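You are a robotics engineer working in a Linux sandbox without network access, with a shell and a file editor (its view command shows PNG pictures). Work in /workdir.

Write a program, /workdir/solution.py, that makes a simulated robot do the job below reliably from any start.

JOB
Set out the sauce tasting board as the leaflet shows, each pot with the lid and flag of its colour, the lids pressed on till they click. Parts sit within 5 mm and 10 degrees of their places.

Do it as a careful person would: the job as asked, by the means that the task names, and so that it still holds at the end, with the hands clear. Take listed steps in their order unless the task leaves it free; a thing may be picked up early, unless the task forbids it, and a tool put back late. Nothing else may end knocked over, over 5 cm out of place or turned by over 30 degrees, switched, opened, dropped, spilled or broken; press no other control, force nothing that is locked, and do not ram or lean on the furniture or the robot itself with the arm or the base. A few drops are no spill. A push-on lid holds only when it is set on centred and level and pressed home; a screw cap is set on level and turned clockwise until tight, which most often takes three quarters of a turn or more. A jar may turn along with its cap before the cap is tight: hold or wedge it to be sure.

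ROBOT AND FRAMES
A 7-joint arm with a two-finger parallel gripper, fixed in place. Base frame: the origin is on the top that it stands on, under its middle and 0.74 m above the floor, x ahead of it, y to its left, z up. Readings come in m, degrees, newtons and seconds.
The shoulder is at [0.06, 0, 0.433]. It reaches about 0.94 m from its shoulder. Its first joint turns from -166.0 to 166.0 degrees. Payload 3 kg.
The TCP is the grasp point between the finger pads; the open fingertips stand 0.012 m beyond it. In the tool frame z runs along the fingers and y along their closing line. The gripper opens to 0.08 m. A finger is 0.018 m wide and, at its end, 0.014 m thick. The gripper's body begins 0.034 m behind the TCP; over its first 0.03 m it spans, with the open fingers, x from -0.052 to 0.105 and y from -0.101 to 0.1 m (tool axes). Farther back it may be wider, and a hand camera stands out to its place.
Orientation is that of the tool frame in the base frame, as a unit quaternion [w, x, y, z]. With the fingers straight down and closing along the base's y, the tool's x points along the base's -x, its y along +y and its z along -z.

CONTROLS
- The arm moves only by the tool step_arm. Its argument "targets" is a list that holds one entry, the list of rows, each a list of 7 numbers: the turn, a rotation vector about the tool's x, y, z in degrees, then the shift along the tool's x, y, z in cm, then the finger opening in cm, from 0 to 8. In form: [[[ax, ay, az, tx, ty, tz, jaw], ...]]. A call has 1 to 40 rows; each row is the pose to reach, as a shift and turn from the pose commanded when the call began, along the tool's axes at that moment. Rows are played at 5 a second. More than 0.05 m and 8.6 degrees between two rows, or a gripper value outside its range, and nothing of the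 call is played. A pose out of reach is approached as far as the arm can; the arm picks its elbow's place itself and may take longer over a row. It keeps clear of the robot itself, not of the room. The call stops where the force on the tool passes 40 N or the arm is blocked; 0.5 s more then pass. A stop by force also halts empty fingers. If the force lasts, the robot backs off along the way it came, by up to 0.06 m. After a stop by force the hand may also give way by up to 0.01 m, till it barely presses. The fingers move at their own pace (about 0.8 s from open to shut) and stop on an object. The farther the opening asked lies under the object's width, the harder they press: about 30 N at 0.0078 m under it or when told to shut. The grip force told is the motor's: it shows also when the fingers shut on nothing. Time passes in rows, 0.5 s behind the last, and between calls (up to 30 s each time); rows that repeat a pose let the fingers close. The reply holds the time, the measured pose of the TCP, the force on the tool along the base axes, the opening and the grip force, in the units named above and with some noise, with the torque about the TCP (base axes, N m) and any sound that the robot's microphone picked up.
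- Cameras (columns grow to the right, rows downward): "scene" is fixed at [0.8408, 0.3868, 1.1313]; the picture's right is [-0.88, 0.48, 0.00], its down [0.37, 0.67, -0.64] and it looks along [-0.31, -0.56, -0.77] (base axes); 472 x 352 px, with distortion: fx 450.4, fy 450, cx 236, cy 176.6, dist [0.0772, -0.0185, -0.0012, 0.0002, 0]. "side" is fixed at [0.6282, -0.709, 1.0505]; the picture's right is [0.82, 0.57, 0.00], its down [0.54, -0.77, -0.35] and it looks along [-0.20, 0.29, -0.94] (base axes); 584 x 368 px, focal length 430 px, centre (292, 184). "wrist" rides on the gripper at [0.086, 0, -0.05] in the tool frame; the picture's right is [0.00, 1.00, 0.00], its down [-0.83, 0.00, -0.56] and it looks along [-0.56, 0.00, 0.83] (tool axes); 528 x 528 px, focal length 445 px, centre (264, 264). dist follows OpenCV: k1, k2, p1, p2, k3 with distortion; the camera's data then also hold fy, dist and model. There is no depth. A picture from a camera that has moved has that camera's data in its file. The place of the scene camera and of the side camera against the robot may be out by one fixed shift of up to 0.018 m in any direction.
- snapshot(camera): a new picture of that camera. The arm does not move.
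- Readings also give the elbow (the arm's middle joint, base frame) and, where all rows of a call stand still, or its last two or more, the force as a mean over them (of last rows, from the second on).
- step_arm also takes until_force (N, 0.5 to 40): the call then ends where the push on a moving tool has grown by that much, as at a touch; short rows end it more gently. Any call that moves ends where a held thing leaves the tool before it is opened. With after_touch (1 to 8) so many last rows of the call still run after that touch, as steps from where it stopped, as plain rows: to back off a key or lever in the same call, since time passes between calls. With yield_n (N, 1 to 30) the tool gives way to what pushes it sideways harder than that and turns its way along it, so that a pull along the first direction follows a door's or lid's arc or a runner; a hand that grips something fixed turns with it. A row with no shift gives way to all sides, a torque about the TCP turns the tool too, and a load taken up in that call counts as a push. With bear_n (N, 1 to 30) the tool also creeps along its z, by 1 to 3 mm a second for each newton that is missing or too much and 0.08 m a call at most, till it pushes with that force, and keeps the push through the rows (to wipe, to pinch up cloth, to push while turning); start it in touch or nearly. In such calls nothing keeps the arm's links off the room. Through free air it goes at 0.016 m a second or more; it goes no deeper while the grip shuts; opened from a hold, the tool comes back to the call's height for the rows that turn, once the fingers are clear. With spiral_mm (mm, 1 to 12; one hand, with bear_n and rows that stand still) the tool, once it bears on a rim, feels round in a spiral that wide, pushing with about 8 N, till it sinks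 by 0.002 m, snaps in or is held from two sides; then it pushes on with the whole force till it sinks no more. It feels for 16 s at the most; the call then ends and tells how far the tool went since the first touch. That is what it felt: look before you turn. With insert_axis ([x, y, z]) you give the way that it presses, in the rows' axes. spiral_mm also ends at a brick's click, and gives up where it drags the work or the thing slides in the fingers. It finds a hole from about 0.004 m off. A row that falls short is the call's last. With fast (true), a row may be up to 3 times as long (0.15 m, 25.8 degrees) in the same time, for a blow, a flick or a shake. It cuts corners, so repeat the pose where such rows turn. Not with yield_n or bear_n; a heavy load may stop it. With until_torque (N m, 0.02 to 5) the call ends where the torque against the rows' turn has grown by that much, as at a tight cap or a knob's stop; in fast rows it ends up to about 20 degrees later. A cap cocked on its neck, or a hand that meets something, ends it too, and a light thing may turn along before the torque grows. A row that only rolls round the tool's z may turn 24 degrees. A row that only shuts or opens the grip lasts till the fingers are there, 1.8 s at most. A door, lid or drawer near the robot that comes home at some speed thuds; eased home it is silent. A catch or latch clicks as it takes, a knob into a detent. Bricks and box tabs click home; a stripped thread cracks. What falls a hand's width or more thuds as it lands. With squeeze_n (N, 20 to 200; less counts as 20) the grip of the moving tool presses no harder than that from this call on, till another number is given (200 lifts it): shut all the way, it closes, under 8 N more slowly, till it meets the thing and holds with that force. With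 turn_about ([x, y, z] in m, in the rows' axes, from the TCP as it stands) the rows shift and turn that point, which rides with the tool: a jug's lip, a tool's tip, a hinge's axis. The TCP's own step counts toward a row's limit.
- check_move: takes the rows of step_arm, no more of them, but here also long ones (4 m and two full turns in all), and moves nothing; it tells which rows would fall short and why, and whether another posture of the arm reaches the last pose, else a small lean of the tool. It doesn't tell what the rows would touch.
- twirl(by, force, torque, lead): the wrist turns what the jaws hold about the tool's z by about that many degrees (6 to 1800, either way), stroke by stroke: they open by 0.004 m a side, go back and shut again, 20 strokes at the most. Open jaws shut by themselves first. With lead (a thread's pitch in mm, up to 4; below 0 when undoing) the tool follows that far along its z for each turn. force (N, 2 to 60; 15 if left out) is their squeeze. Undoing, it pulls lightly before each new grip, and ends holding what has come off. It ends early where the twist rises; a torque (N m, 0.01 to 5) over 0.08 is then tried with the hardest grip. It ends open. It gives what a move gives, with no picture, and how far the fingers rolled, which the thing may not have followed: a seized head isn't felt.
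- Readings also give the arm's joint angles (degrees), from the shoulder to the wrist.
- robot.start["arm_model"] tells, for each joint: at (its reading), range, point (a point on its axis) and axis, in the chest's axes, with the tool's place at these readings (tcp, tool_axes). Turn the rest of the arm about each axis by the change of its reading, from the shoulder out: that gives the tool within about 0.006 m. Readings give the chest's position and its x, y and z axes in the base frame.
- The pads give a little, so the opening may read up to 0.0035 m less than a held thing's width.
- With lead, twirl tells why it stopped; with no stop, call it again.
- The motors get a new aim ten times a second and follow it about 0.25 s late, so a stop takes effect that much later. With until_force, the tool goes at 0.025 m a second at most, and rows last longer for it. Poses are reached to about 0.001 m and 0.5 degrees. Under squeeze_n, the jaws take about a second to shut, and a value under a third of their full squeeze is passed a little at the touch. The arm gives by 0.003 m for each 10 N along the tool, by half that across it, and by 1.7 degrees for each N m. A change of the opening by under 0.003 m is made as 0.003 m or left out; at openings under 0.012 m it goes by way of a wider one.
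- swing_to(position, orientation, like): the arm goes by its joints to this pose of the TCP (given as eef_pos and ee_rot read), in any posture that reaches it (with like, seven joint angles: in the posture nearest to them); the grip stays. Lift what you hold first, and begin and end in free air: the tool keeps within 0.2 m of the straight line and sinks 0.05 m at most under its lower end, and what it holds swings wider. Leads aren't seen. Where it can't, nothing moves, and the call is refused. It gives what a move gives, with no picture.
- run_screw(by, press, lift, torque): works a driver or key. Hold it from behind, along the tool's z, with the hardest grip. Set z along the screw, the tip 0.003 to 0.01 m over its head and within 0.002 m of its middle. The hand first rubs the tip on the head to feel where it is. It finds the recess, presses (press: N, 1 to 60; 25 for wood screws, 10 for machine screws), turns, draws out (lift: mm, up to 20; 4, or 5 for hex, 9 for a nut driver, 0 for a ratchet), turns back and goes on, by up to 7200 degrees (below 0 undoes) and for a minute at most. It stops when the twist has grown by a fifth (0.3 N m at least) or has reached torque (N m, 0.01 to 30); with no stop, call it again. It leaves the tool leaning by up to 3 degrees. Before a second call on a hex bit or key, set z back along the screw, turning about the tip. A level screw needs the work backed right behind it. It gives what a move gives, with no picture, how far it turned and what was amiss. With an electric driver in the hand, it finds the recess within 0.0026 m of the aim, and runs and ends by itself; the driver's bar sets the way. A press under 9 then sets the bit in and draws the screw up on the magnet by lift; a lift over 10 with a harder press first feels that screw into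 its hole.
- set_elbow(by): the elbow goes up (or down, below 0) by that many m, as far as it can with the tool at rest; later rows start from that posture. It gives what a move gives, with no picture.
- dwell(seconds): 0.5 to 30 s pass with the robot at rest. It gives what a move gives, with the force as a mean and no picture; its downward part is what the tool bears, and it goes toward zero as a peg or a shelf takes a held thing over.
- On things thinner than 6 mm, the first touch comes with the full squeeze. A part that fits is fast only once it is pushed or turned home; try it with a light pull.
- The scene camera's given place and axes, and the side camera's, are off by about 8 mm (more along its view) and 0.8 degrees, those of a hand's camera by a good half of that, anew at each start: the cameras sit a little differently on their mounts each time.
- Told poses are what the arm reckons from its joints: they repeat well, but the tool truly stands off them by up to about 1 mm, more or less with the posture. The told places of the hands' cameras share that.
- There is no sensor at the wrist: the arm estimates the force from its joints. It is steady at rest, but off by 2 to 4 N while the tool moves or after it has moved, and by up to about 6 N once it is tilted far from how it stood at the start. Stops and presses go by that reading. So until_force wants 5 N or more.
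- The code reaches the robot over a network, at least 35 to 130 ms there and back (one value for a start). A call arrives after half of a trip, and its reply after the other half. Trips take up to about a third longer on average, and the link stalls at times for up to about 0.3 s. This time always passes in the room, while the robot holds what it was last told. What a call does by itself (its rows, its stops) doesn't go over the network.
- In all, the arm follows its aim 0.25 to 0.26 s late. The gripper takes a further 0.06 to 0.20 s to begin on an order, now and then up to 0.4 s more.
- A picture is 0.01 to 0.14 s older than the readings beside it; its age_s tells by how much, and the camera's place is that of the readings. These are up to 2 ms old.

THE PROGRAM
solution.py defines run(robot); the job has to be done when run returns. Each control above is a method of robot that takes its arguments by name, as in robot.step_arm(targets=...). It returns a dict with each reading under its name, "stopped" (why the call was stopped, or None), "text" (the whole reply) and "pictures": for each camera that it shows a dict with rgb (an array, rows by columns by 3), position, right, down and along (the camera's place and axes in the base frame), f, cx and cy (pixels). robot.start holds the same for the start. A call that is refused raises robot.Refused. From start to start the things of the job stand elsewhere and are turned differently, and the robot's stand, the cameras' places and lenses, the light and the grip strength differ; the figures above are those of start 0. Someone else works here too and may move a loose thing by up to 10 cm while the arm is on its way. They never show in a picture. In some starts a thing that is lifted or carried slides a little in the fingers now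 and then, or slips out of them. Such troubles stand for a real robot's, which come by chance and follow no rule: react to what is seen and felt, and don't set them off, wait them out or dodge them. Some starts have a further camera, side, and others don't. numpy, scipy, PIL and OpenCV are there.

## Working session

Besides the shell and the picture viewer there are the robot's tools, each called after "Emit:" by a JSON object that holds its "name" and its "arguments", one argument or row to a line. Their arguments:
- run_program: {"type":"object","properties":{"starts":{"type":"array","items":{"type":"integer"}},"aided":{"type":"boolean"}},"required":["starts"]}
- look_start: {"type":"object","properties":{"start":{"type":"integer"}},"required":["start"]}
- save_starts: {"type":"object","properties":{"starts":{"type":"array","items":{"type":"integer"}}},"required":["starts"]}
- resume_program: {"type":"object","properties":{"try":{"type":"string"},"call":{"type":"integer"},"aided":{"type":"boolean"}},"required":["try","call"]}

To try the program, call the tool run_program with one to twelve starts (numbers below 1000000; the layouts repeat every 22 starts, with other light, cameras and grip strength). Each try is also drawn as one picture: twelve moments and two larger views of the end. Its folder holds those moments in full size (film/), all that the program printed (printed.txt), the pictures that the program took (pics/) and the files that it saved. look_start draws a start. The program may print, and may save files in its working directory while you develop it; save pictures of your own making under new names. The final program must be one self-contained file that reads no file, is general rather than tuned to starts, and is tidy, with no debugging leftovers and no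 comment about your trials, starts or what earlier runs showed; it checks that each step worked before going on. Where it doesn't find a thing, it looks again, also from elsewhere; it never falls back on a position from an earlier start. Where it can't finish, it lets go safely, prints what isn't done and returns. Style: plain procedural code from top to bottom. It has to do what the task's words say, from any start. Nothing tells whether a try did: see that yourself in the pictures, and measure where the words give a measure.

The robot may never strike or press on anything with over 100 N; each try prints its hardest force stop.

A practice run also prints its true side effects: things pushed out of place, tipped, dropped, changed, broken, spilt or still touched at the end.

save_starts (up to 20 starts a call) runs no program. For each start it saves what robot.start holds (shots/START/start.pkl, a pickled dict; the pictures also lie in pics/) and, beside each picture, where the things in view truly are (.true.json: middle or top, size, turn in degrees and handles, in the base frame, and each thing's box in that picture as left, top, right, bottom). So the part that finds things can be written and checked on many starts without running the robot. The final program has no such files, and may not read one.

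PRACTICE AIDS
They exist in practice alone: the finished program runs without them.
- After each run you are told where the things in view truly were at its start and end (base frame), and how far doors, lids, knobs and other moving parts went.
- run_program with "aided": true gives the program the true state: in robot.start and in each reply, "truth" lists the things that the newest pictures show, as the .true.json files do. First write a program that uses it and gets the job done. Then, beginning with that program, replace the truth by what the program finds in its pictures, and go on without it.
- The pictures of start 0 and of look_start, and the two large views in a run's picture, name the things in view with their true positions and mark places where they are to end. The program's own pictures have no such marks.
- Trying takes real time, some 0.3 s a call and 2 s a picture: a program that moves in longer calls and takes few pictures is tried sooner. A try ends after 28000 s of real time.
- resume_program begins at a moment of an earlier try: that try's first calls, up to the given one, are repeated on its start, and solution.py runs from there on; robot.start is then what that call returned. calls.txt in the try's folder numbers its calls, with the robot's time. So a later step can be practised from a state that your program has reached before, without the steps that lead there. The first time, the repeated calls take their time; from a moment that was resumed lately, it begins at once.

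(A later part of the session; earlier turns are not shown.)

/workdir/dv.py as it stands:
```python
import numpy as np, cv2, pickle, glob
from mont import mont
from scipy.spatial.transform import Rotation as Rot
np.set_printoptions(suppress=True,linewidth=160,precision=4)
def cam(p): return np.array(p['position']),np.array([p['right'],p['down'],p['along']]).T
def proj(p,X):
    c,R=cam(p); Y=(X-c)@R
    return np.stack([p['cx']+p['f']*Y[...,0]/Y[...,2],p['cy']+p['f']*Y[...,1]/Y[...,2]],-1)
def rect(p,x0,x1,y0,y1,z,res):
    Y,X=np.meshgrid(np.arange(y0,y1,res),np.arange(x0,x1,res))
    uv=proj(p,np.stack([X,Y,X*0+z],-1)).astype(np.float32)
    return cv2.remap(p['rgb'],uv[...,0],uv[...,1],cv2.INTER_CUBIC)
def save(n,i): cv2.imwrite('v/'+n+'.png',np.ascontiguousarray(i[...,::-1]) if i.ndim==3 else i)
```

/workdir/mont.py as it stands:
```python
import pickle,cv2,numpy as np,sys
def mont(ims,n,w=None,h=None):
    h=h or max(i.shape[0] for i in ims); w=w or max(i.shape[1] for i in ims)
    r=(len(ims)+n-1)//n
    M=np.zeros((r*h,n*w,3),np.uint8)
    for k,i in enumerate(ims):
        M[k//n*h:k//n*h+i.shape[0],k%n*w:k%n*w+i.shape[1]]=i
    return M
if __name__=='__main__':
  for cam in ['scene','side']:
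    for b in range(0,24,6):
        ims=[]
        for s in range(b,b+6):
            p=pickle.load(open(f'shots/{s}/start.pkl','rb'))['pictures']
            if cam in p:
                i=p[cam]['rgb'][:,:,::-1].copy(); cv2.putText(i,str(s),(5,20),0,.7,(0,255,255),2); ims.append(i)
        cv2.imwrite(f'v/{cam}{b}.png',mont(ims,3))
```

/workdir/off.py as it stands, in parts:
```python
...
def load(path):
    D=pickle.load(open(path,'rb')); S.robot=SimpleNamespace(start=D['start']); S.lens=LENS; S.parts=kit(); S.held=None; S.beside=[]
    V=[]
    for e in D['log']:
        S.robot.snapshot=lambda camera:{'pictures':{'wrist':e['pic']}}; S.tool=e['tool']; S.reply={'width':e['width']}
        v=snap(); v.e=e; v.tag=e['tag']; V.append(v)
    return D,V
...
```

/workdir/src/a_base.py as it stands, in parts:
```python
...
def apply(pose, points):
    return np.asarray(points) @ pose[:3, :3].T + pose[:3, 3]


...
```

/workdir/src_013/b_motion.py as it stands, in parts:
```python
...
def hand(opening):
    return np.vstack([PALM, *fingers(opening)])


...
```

Emit:
{"name": "resume_program", "arguments": {
  "try": "015_start0",
  "call": 1
}}

```text
start 0: the program crashed; ended at 3 s after 1 calls; force stops 0; side effects: none; picture: runs/016_start0/film.png
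truly, at the start (base frame, m): maple sauce pot middle [0.464, -0.655, 0.031], turned 17.0 degrees; yellow flag middle [0.44, -0.326, 0.05], turned 90.0 degrees; ginger sauce pot middle [0.379, -0.736, 0.031], turned 34.0 degrees; orange flag middle [0.44, -0.462, 0.05], turned 90.0 degrees; chilli sauce pot middle [0.505, -0.358, 0.027], turned 142.0 degrees; red flag middle [0.44, -0.258, 0.05], turned 90.0 degrees; herb sauce pot middle [0.345, -0.597, 0.031], turned 90.0 degrees; green flag middle [0.44, -0.394, 0.05], turned 90.0 degrees; celery cup middle [0.18, -0.792, 0.021], turned -160.0 degrees; carrot cup middle [0.209, -0.673, 0.055], turned 3.0 degrees; board handle middle [0.238, -0.12, 0.046], turned 90.0 degrees; board handle middle [0.238, -0.04, 0.046], turned 90.0 degrees; yellow pot lid middle [0.447, -0.154, 0.016], turned -176.0 degrees; orange pot lid middle [0.495, -0.268, 0.014], turned 157.0 degrees; red pot lid middle [0.304, 0.023, 0.015], turned 1.0 degrees; green pot lid middle [0.47, 0.027, 0.013], turned -78.0 degrees
truly, at the end (base frame, m): maple sauce pot middle [0.464, -0.655, 0.031], turned 17.0 degrees; yellow flag middle [0.44, -0.326, 0.05], turned 90.0 degrees; ginger sauce pot middle [0.379, -0.736, 0.031], turned 34.0 degrees; orange flag middle [0.44, -0.462, 0.05], turned 90.0 degrees; chilli sauce pot middle [0.505, -0.358, 0.027], turned 142.0 degrees; red flag middle [0.44, -0.258, 0.05], turned 90.0 degrees; herb sauce pot middle [0.345, -0.597, 0.031], turned 90.0 degrees; green flag middle [0.44, -0.394, 0.05], turned 90.0 degrees; celery cup middle [0.18, -0.792, 0.021], turned -160.0 degrees; carrot cup middle [0.209, -0.673, 0.055], turned 3.0 degrees; board handle middle [0.238, -0.12, 0.046], turned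 90.0 degrees; board handle middle [0.238, -0.04, 0.046], turned 90.0 degrees; yellow pot lid middle [0.447, -0.154, 0.016], turned -176.0 degrees; orange pot lid middle [0.495, -0.268, 0.014], turned 157.0 degrees; red pot lid middle [0.304, 0.023, 0.015], turned 1.0 degrees; green pot lid middle [0.47, 0.027, 0.013], turned -78.0 degrees
Traceback (most recent call last):
  File "solution.py", line 1335, in run
    c=robot.start['pictures']['side']; a=np.array(c['along']); out=[]
      ~~~~~~~~~~~~~~~~~~~~~~~^^^^^^^^
KeyError: 'side'
```

Emit:
{"name": "run_program", "arguments": {
  "starts": [0],
  "aided": true
}}

```text
start 0: the program ran to its end; ended at 23 s after 16 calls; force stops 0; side effects: none; picture: runs/017_start0/film.png
truly, at the start (base frame, m): maple sauce pot middle [0.464, -0.655, 0.031], turned 17.0 degrees; yellow flag middle [0.44, -0.326, 0.05], turned 90.0 degrees; ginger sauce pot middle [0.379, -0.736, 0.031], turned 34.0 degrees; orange flag middle [0.44, -0.462, 0.05], turned 90.0 degrees; chilli sauce pot middle [0.505, -0.358, 0.027], turned 142.0 degrees; red flag middle [0.44, -0.258, 0.05], turned 90.0 degrees; herb sauce pot middle [0.345, -0.597, 0.031], turned 90.0 degrees; green flag middle [0.44, -0.394, 0.05], turned 90.0 degrees; celery cup middle [0.18, -0.792, 0.021], turned -160.0 degrees; carrot cup middle [0.209, -0.673, 0.055], turned 3.0 degrees; board handle middle [0.238, -0.12, 0.046], turned 90.0 degrees; board handle middle [0.238, -0.04, 0.046], turned 90.0 degrees; yellow pot lid middle [0.447, -0.154, 0.016], turned -176.0 degrees; orange pot lid middle [0.495, -0.268, 0.014], turned 157.0 degrees; red pot lid middle [0.304, 0.023, 0.015], turned 1.0 degrees; green pot lid middle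 [0.47, 0.027, 0.013], turned -78.0 degrees
truly, at the end (base frame, m): maple sauce pot middle [0.464, -0.655, 0.031], turned 17.0 degrees; yellow flag middle [0.44, -0.326, 0.05], turned 90.0 degrees; ginger sauce pot middle [0.379, -0.736, 0.031], turned 34.0 degrees; orange flag middle [0.44, -0.462, 0.05], turned 90.0 degrees; chilli sauce pot middle [0.505, -0.358, 0.027], turned 142.0 degrees; red flag middle [0.44, -0.258, 0.05], turned 90.0 degrees; herb sauce pot middle [0.345, -0.597, 0.031], turned 90.0 degrees; green flag middle [0.44, -0.394, 0.05], turned 90.0 degrees; celery cup middle [0.18, -0.792, 0.021], turned -160.0 degrees; carrot cup middle [0.209, -0.673, 0.055], turned 3.0 degrees; board handle middle [0.238, -0.12, 0.046], turned 90.0 degrees; board handle middle [0.238, -0.04, 0.046], turned 90.0 degrees; yellow pot lid middle [0.447, -0.154, 0.016], turned -176.0 degrees; orange pot lid middle [0.495, -0.268, 0.014], turned 157.0 degrees; red pot lid middle [0.304, 0.023, 0.015], turned 1.0 degrees; green pot lid middle [0.47, 0.027, 0.013], turned -78.0 degrees
inf [ -50.   64.   -1.   28.    2.  -55. -131.]
it found no way there; nothing moved
0.0032043811425279014 [ -54.   32.    5.   63.    7.   16. -187.]
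0.0006959114747649102 [ -51.   31.    1.   63.   11.   16. -100.]
```

```bash
cd /workdir && cat > t29.py <<'E'
exec(open('off.py').read())
from dv import proj
ims=[]
for (T,p),ax in zip(pickle.load(open(sorted(glob.glob('runs/*/hand.pkl'))[-1],'rb')),('yx','yz','xz')):
    a,b=np.meshgrid(np.arange(-130,130,.4),np.arange(-130,130,.4)-(0 if ax=='yx' else 100)); X=np.zeros(a.shape+(3,)); X[...,2]=-45
    X[...,'xyz'.index(ax[0])]=a; X[...,'xyz'.index(ax[1])]=b
    i=cv2.remap(p['rgb'],proj(p,apply(T,X.reshape(-1,3)/1000)).reshape(a.shape+(2,)).astype(np.float32),None,cv2.INTER_CUBIC)
    i[(abs(a%10)<.3)&(abs(b%10)<.9)|(abs(a%10)<.9)&(abs(b%10)<.3)]=(255,0,0); i[(abs(a%50)<.3)|(abs(b%50)<.3)]=(0,160,255); ims.append(i)
save('a',mont(ims,3))
E
python3 t29.py
```

```text
(no output)
```

View /workdir/v/a.png

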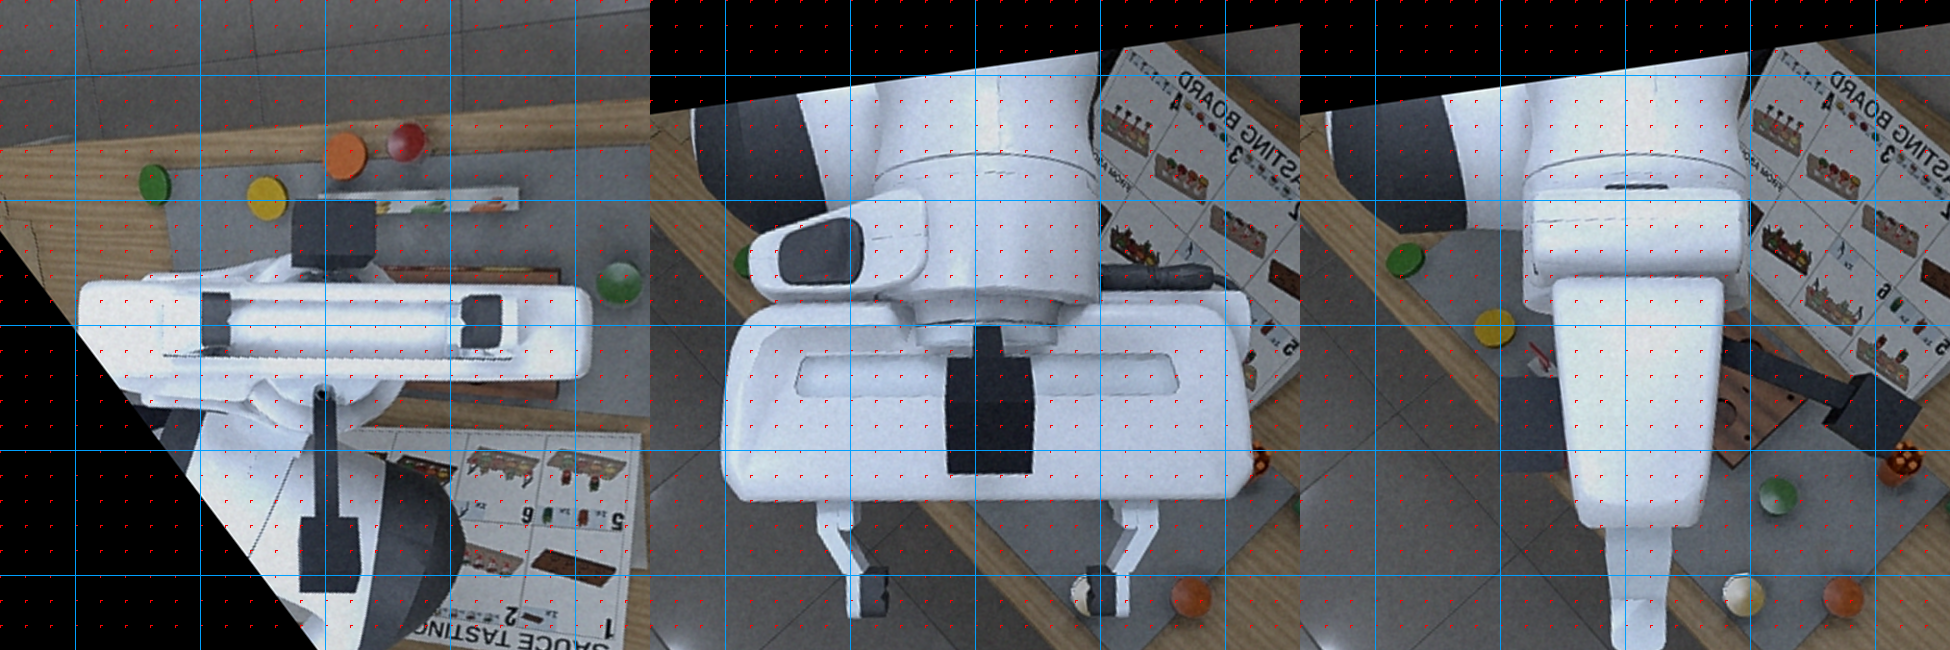

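```bash
cd /workdir && wc -l src/*.py && cat build.py
```

```text
  198 src/a_base.py
  183 src/b_motion.py
  274 src/c_see.py
  255 src/d_parts.py
  156 src/f_plan.py
  194 src/g_job.py
   70 src/z_dev.py
 1330 total
import sys,glob,re
dev=len(sys.argv)<2
parts=[open(f).read().strip('\n') for f in sorted(glob.glob('src/[a-y]_*.py'))]
s='\n\n\n'.join(parts)+'\n'
if dev: s+=open('src/z_dev.py').read()
else: s=re.sub(r'.*S\.dbg.*\n','',s)
open('solution.py','w').write(s); compile(s,'solution.py','exec'); print(len(s.split('\n')),'lines')
```

```bash
cd /workdir && cat src/a_base.py src/b_motion.py
```

```text
"""Sets out the sauce tasting board in the leaflet's order: pots, lids, flags, cups, handles.

Lengths are in metres, angles in degrees, poses are 4x4 matrices in the base frame.
The board's frame lies on the table under its middle, x towards its labelled front, y along it.
A part's frame lies in the middle of its foot, z towards its top.
"""
import re
from types import SimpleNamespace

import cv2
import numpy as np
from numpy.linalg import inv, norm
from scipy import ndimage
from scipy.optimize import least_squares
from scipy.spatial.transform import Rotation

S = SimpleNamespace()


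# ---------------------------------------------------------------- geometry

def shift(x=0.0, y=0.0, z=0.0):
    pose = np.eye(4)
    pose[:3, 3] = x, y, z
    return pose


def turn(x=0.0, y=0.0, z=0.0):
    pose = np.eye(4)
    pose[:3, :3] = cv2.Rodrigues(np.radians([float(x), float(y), float(z)]))[0]
    return pose


def nudge(six):
    """A small motion given as three millimetres and three degrees."""
    return shift(*np.asarray(six[:3]) / 1000) @ turn(*six[3:6])


def apply(pose, points):
    return np.asarray(points) @ pose[:3, :3].T + pose[:3, 3]


def rotvec(pose):
    return Rotation.from_matrix(pose[..., :3, :3]).as_rotvec(degrees=True)


def unit(vectors):
    return vectors / (norm(vectors, axis=-1, keepdims=True) + 1e-12)


def angle_between(a, b):
    return np.degrees(np.arccos(np.clip(unit(a) @ unit(b), -1, 1)))


def blend(a, b, share):
    step = inv(a) @ b
    return a @ shift(*step[:3, 3] * share) @ turn(*rotvec(step) * share)


def ring(radius, z=0.0, count=60):
    a = np.arange(count) * 2 * np.pi / count
    return np.c_[radius * np.cos(a), radius * np.sin(a), np.full(count, z)]


def cone(low_radius, high_radius, low, high):
    return np.vstack([ring(low_radius, low), ring(high_radius, high)])


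def grid(x0, x1, y0, y1, z0, z1, step=9.0):
    """Points that fill a box; by default only its corners."""
    axes = [np.linspace(a, b, int(np.ceil((b - a) / step)) + 1) for a, b in ((x0, x1), (y0, y1), (z0, z1))]
    return np.stack(np.meshgrid(*axes, indexing="ij"), -1).reshape(-1, 3)


def slab(half_x, half_y, low, high):
    return grid(-half_x, half_x, -half_y, half_y, low, high)


def first_item(pair):
    return pair[0]


def tilt(pose):
    return angle_between(pose[:3, 2], UP)


def stood_up(pose):
    """The pose's orientation, turned the shortest way until its z points up."""
    axis = unit(np.cross(pose[:3, 2], UP))
    return turn(*axis * tilt(pose)) @ shift(*-pose[:3, 3]) @ pose


UP = np.array([0.0, 0.0, 1.0])
DOWN = turn(y=180)
LENS = shift(0.086, 0, -0.05) @ turn(y=-34.25) @ turn(z=90)


# ---------------------------------------------------------------- the kit

MAT_TOP, WELL_FLOOR, BOARD_TOP, POT_RIM, LID_SEAT, LID_TOP = 0.010, 0.022, 0.036, 0.064, 0.056, 0.068
POT_ROW, FLAG_ROW, CUP_ROW = 0.042, -0.006, -0.048
COLUMN = {"yellow": -0.108, "orange": -0.036, "red": 0.036, "green": 0.108}
CUP_COLUMN = {"green": -0.072, "orange": 0.072}
HANDLE_COLUMN = (-0.156, 0.156)

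MAT = (-0.105, 0.215, -0.38, 0.38)
FLAG_RACK = (0.152, 0.178, -0.125, 0.125, -1, 0.032)
HANDLE_RACK = (-0.089, 0.015, 0.225, 0.335, -1, 0.024)
TRAY = (-0.157, -0.031, 0.41, 0.611, -1, 0.014)
TRAY_FOOD = (-0.145, -0.045, 0.43, 0.61, -1, 0.045)

BAR = shift(z=0.064) @ turn(y=90)
ROUND = ("pot", "lid", "cup")
BODIES = {"pot": [cone(0.0188, 0.02305, 0.0012, 0.0335), cone(0.02, 0.0255, 0, 0.042)],
          "lid": [cone(0.02895, 0.02905, 0, 0.0105)],
          "cup": [cone(0.0185, 0.023, 0, 0.06)],
          "flag": [slab(0.00195, 0.0178, 0.0562, 0.0798), np.vstack([slab(0.002, 0.005, 0.0018, 0.056), slab(0.001, 0.0038, 0, 0)])],
          "handle": [apply(BAR, np.vstack([cone(0.0068, 0.0068, -0.0505, 0.0505), cone(0.0055, 0.0055, -0.0518, 0.0518)])),
                     *(cone(0.0038, 0.0038, 0, 0.057) + [x, 0, 0] for x in (-0.04, 0.04))]}
RIMS = {"pot": (ring(0.0195), ring(0.02305, 0.0335)), "lid": (ring(0.029), ring(0.029, 0.0105)),
        "cup": (ring(0.0185), ring(0.021, 0.06))}
STICKS = cone(0.02, 0.022, 0.06, 0.091)
LYING = {"pot": turn(y=82.5), "cup": turn(y=85.7), "flag": turn(y=90), "handle": turn(x=92.5)}
HEART = {"pot": 0.028, "lid": 0.007, "cup": 0.04, "flag": 0.064, "handle": 0.064}
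FILLING = {kind: np.vstack([(1 - share) * body + share * np.roll(body, len(body) // 2 + 1, 0)
                            for body in bodies + [STICKS] * (kind == "cup") for share in (0, 0.2, 0.4)])
           for kind, bodies in BODIES.items()}


def kit():
    """The parts in the leaflet's order, each with its place on the board."""
    places = [("pot", colour, shift(POT_ROW, y, WELL_FLOOR)) for colour, y in COLUMN.items()]
    places += [("lid", colour, shift(POT_ROW, y, LID_SEAT)) for colour, y in COLUMN.items()]
    places += [("flag", colour, shift(FLAG_ROW, y, WELL_FLOOR)) for colour, y in COLUMN.items()]
    places += [("cup", colour, shift(CUP_ROW, y, WELL_FLOOR)) for colour, y in CUP_COLUMN.items()]
    places += [("handle", "black", shift(0, y, WELL_FLOOR)) for y in HANDLE_COLUMN]
    return [SimpleNamespace(kind=kind, colour=colour, place=place, pose=None, hints=[], pressed=False)
            for kind, colour, place in places]


def partner(part, kind):
    return next(other for other in S.parts if other.kind == kind and other.colour == part.colour)


def heart(kind, pose):
    """The middle of a part's coloured bulk."""
    return apply(pose, UP * HEART[kind])


# ---------------------------------------------------------------- arm model

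def forward(joints):
    """Tool poses, joint places and joint axes for rows of joint angles."""
    model, chest = S.robot.start["arm_model"], np.array(S.robot.start["chest position"])
    poses = np.tile(np.eye(4), (len(joints), 1, 1))
    places, axes = [], []
    for j in range(7):
        axis, place = unit(np.array(model["axis"][j])), chest + model["point"][j]
        places.append(poses[:, :3, :3] @ place + poses[:, :3, 3])
        axes.append(poses[:, :3, :3] @ axis)
        cross = np.cross(np.eye(3), axis)
        a = np.radians(joints[:, j] - model["at"][j])[:, None, None]
        step = np.tile(np.eye(4), (len(joints), 1, 1))
        step[:, :3, :3] += np.sin(a) * cross + (1 - np.cos(a)) * (cross @ cross)
        step[:, :3, 3] = place - step[:, :3, :3] @ place
        poses = poses @ step
    home = shift(*chest + model["tcp"])
    home[:3, :3] = Rotation.from_matrix(np.array(model["tool_axes"]).T).as_matrix()
    return poses @ home, np.stack(places, 1), np.stack(axes, 1)


def postures(goals):
    """Elbow-up joint angles for tool poses, and the strain of each (inf: out of reach)."""
    goals = np.array(goals)
    low, high = np.array(S.robot.start["arm_model"]["range"]).T
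    easy_low, easy_high = low + [25, 30, 100, 36, 40, 20, 22], high - [25, 8, 100, 7, 40, 20, 22]
    habit = np.array([0, 0, 0.01, 0, 0.002, 0, 0])
    bearing = np.degrees(np.arctan2(goals[:, 1, 3], goals[:, 0, 3] - 0.06))
    heading = np.degrees(np.arctan2(-goals[:, 1, 0] - goals[:, 0, 1], goals[:, 1, 1] - goals[:, 0, 0]))
    joints = np.tile([0.0, 25, 0, 120, 0, 35, 0], (len(goals), 1))
    joints[:, 0], joints[:, 6] = bearing, (bearing - heading + 225) % 360 - 225
    for weight in np.r_[np.geomspace(10, 1500, 26), [1500] * 8]:
        poses, places, axes = forward(joints)
        miss = np.c_[goals[:, :3, 3] - poses[:, :3, 3],
                     0.2 * np.radians(rotvec(goals[:, :3, :3] @ poses[:, :3, :3].transpose(0, 2, 1)))]
        slope = np.radians(weight) * np.concatenate([np.cross(axes, poses[:, None, :3, 3] - places), 0.2 * axes], 2)
        beyond = joints - np.clip(joints, easy_low, easy_high)
        stiff = np.where(beyond > 0, 1 / (high - easy_high), np.where(beyond < 0, 1 / 18, 0))
        damping = 2e-4 + 2e-4 * weight ** 2 * norm(miss, axis=1, keepdims=True)
        normal = slope @ slope.transpose(0, 2, 1) + (stiff ** 2 + habit ** 2 + damping)[:, :, None] * np.eye(7)
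        pull = (slope @ miss[:, :, None])[:, :, 0] * weight - stiff ** 2 * beyond - habit ** 2 * joints
        step = np.linalg.solve(normal, pull[:, :, None])[:, :, 0]
        joints = joints + step / np.maximum(1, np.abs(step).max(1, keepdims=True) / 25)
    strain = ((stiff * beyond) ** 2 + (habit * joints) ** 2).sum(1)
    good = (norm(miss, axis=1) < 0.001) & (joints > low + 1).all(1) & (joints < high - 1).all(1)
    return joints, np.where(good, strain, np.inf)


# ---------------------------------------------------------------- moving

def take_reading(reply):
    w, x, y, z = reply["ee_rot"]
    S.reply = reply
    S.tool = shift(*reply["eef_pos"])
    S.tool[:3, :3] = Rotation.from_quat([x, y, z, w]).as_matrix()
    S.clicked = S.clicked or bool(re.search(r"heard.*(snap|click)", reply["text"]))


def rows_for(poses):
    steps = [inv(S.aim) @ pose for pose in poses]
    return [[[*map(float, rotvec(step)), *map(float, step[:3, 3] * 100), float(S.jaw * 100)] for step in steps]]


def play(poses, **options):
    """Runs the tool through the poses, one a row. False if it was stopped or fell short."""
    while poses:
        count = 1
        while count < min(40, len(poses)) and norm(rotvec(inv(S.aim) @ poses[count])) < 165:
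            count += 1
        take_reading(S.robot.step_arm(targets=rows_for(poses[:count]), **options))
        if S.reply["stopped"] or "out of reach" in S.reply["text"]:
            S.aim = S.tool
            return False
        S.aim, poses = poses[count - 1], poses[count:]
    return True


def in_rows(corners, pace):
    """Cuts a path into rows of at most pace metres and 8 degrees, eased at both ends."""
    sizes = [max(norm(b[:3, 3] - a[:3, 3]) / pace, norm(rotvec(inv(a) @ b)) / 8, 1e-6)
             for a, b in zip(corners, corners[1:])]
    marks = np.r_[0, np.cumsum(sizes)]
    speeds = np.r_[0.5, np.ones(int(marks[-1])), 0.5]
    rows = []
    for along in np.cumsum(speeds) / speeds.sum() * marks[-1]:
        k = min(np.searchsorted(marks, along) - 1, len(sizes) - 1)
        rows.append(blend(corners[k], corners[k + 1], (along - marks[k]) / sizes[k]))
    return rows


def move(goal, pace=0.02, **options):
    return play(in_rows([S.aim, goal], pace) + [goal], **options)


def set_jaw(opening, **options):
    S.jaw = min(opening, 0.08)
    play([S.aim] * 7, **options)


# ---------------------------------------------------------------- keeping clear

def solid(frame, x0, x1, y0, y1, z0, z1, rounding=0.0):
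    """A box whose upright edges may be rounded, up to a cylinder."""
    pose = frame @ shift((x0 + x1) / 2, (y0 + y1) / 2, (z0 + z1) / 2)
    return SimpleNamespace(inverse=inv(pose), half=np.array([x1 - x0, y1 - y0, z1 - z0]) / 2, rounding=rounding)


def drum(frame, radius, z0, z1):
    return solid(frame, -radius, radius, -radius, radius, z0, z1, radius)


def distance(points, body):
    """From each point to the solid; below zero inside it."""
    x, y, z = (np.abs(apply(body.inverse, points)) - body.half + [body.rounding, body.rounding, 0]).T
    side = np.hypot(np.maximum(x, 0), np.maximum(y, 0)) + np.minimum(np.maximum(x, y), 0) - body.rounding
    return np.maximum(side, z)


def gaps(points, solids):
    """The least distance to each solid; exact only for the near ones."""
    rough = [distance(points[::13], body).min() for body in solids]
    return np.array([gap if gap > 0.06 else distance(points, body).min() for gap, body in zip(rough, solids)])


def part_solids(kind, pose):
    if kind == "flag":
        return [solid(pose, -0.002, 0.002, -0.018, 0.018, 0.055, 0.08), solid(pose, -0.002, 0.002, -0.005, 0.005, 0, 0.055)]
    if kind == "handle":
        return [drum(pose @ BAR, 0.007, -0.052, 0.052), *(drum(pose @ shift(x), 0.004, 0, 0.06) for x in (-0.04, 0.04))]
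    drums = {"pot": [(0.0225, 0, 0.02), (0.0255, 0.02, 0.042)], "lid": [(0.029, 0, 0.012)],
             "cup": [(0.021, 0, 0.091), (0.023, 0.03, 0.06)]}
    return [drum(pose, *size) for size in drums[kind]]


def supports():
    """What parts can rest on: table, mat, board, the racks of flags and handles."""
    return [solid(S.station, -2, 2, -2, 2, -1, 0), solid(S.station, *MAT, -1, MAT_TOP),
            solid(S.board, -0.08, 0.08, -0.17, 0.17, -1, BOARD_TOP),
            solid(S.station, *FLAG_RACK), solid(S.station, *HANDLE_RACK)]


def surroundings():
    """The robot's stand, foot and post, and once they are found, the tray and the leaflet."""
    base = np.eye(4)
    stand = [solid(base, -0.3, 0.147, -0.135, 0.228, 0, 0.101), drum(shift(0.05), 0.085, 0.1, 0.5),
             drum(shift(-0.18, 0.17), 0.06, 0, 1.5)]
    return stand + S.beside


def obstacles(but=None):
    parts = [part for part in S.parts if part.pose is not None and part is not but and part is not S.held]
    return supports() + surroundings() + [body for part in parts for body in part_solids(part.kind, part.pose)]


def skin(*limits, step=0.01):
    """Points on the faces of a box."""
    points = grid(*limits, step)
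    return points[((points == points.min(0)) | (points == points.max(0))).any(1)]


PALM = np.vstack([skin(-0.024, 0.024, -0.103, 0.103, -0.033, -0.033), skin(-0.033, 0.033, -0.105, 0.105, -0.1, -0.045),
                  skin(-0.054, -0.03, -0.023, 0.023, -0.08, -0.038), skin(0.03, 0.107, -0.022, 0.022, -0.075, -0.034),
                  cone(0.09, 0.09, -0.13, -0.16), cone(0.06, 0.06, -0.2, -0.28)])
FINGER = np.vstack([grid(-0.009 - slant / 8, 0.009 + slant / 8, slant / 2, 0.014 + slant, z, z, 0.005)
                    for z in np.linspace(-0.032, 0.012, 10) for slant in [np.interp(z, [-0.03, -0.008], [0.014, 0])]])


def fingers(opening):
    return [(FINGER + [0, opening / 2, 0]) * [1, side, 1] for side in (1, -1)]


def hand(opening):
    return np.vstack([PALM, *fingers(opening)])


def swept(points, poses):
    return np.vstack([apply(pose, points) for pose in poses])


def raised(pose, height):
    """The pose drawn back and up to at least that height."""
    way = unit(UP - pose[:3, 2])
    return shift(*way * max(0, height - pose[2, 3]) / way[2]) @ pose


def route(goal, lowest):
    """Up, across as the joints would go, and down, at the first height that clears everything."""
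    points, solids = hand(max(S.jaw, S.reply["width"])), obstacles()
    if S.held:
        points = np.vstack([points, apply(inv(S.grip), FILLING[S.held.kind])])
    best = (-np.inf, None)
    for height in max(lowest, S.aim[2, 3], goal[2, 3]) + np.arange(0, 0.21, 0.025):
        first, last = raised(S.aim, height), raised(goal, height)
        joints = postures([first, last])[0]
        count = 2 + int(np.abs((joints[1] - joints[0]) / [2.5, 3, 3, 3, 6, 6, 12]).max())
        between = forward(np.linspace(*joints, count))[0][1:-1]
        between[:, 2, 3] = height
        path = [first, *between, last]
        best = max(best, (gaps(swept(points, path), solids).min(), path + [goal]), key=first_item)
        if best[0] > 0.02:
            break
    return best[1]


def swing(goal):
    """Goes by the joints, high over the table, into an easy posture."""
    over = raised(goal, 0.3)
    x, y, z, w = Rotation.from_matrix(over[:3, :3]).as_quat().tolist()
    joints, strain = postures([over])
    move(raised(S.aim, 0.3), 0.04)
    try:
        take_reading(S.robot.swing_to(position=over[:3, 3].tolist(), orientation=[w, x, y, z],
                                      **({"like": joints[0].tolist()} if strain[0] < np.inf else {})))
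    except S.robot.Refused:
        return
    S.aim = S.tool


def travel(goal):
    """Takes the tool to a pose in free air. True if it got there."""
    S.aim = S.tool
    unseen = any(part.pose is None for part in S.parts)
    lowest = (0.2 if unseen else 0) if S.held else 0.14
    path = route(goal, lowest)
    twisted = abs(S.reply["joint angles"][2]) > 45 and not S.held
    if twisted or "fall short" in S.robot.check_move(targets=rows_for(path[:-2:1 + len(path) // 30] + path[-2:]))["text"]:
        swing(goal)
        path = route(goal, lowest)
    return play(in_rows([S.aim] + path, 0.03 if S.held else 0.045) + [goal])
```

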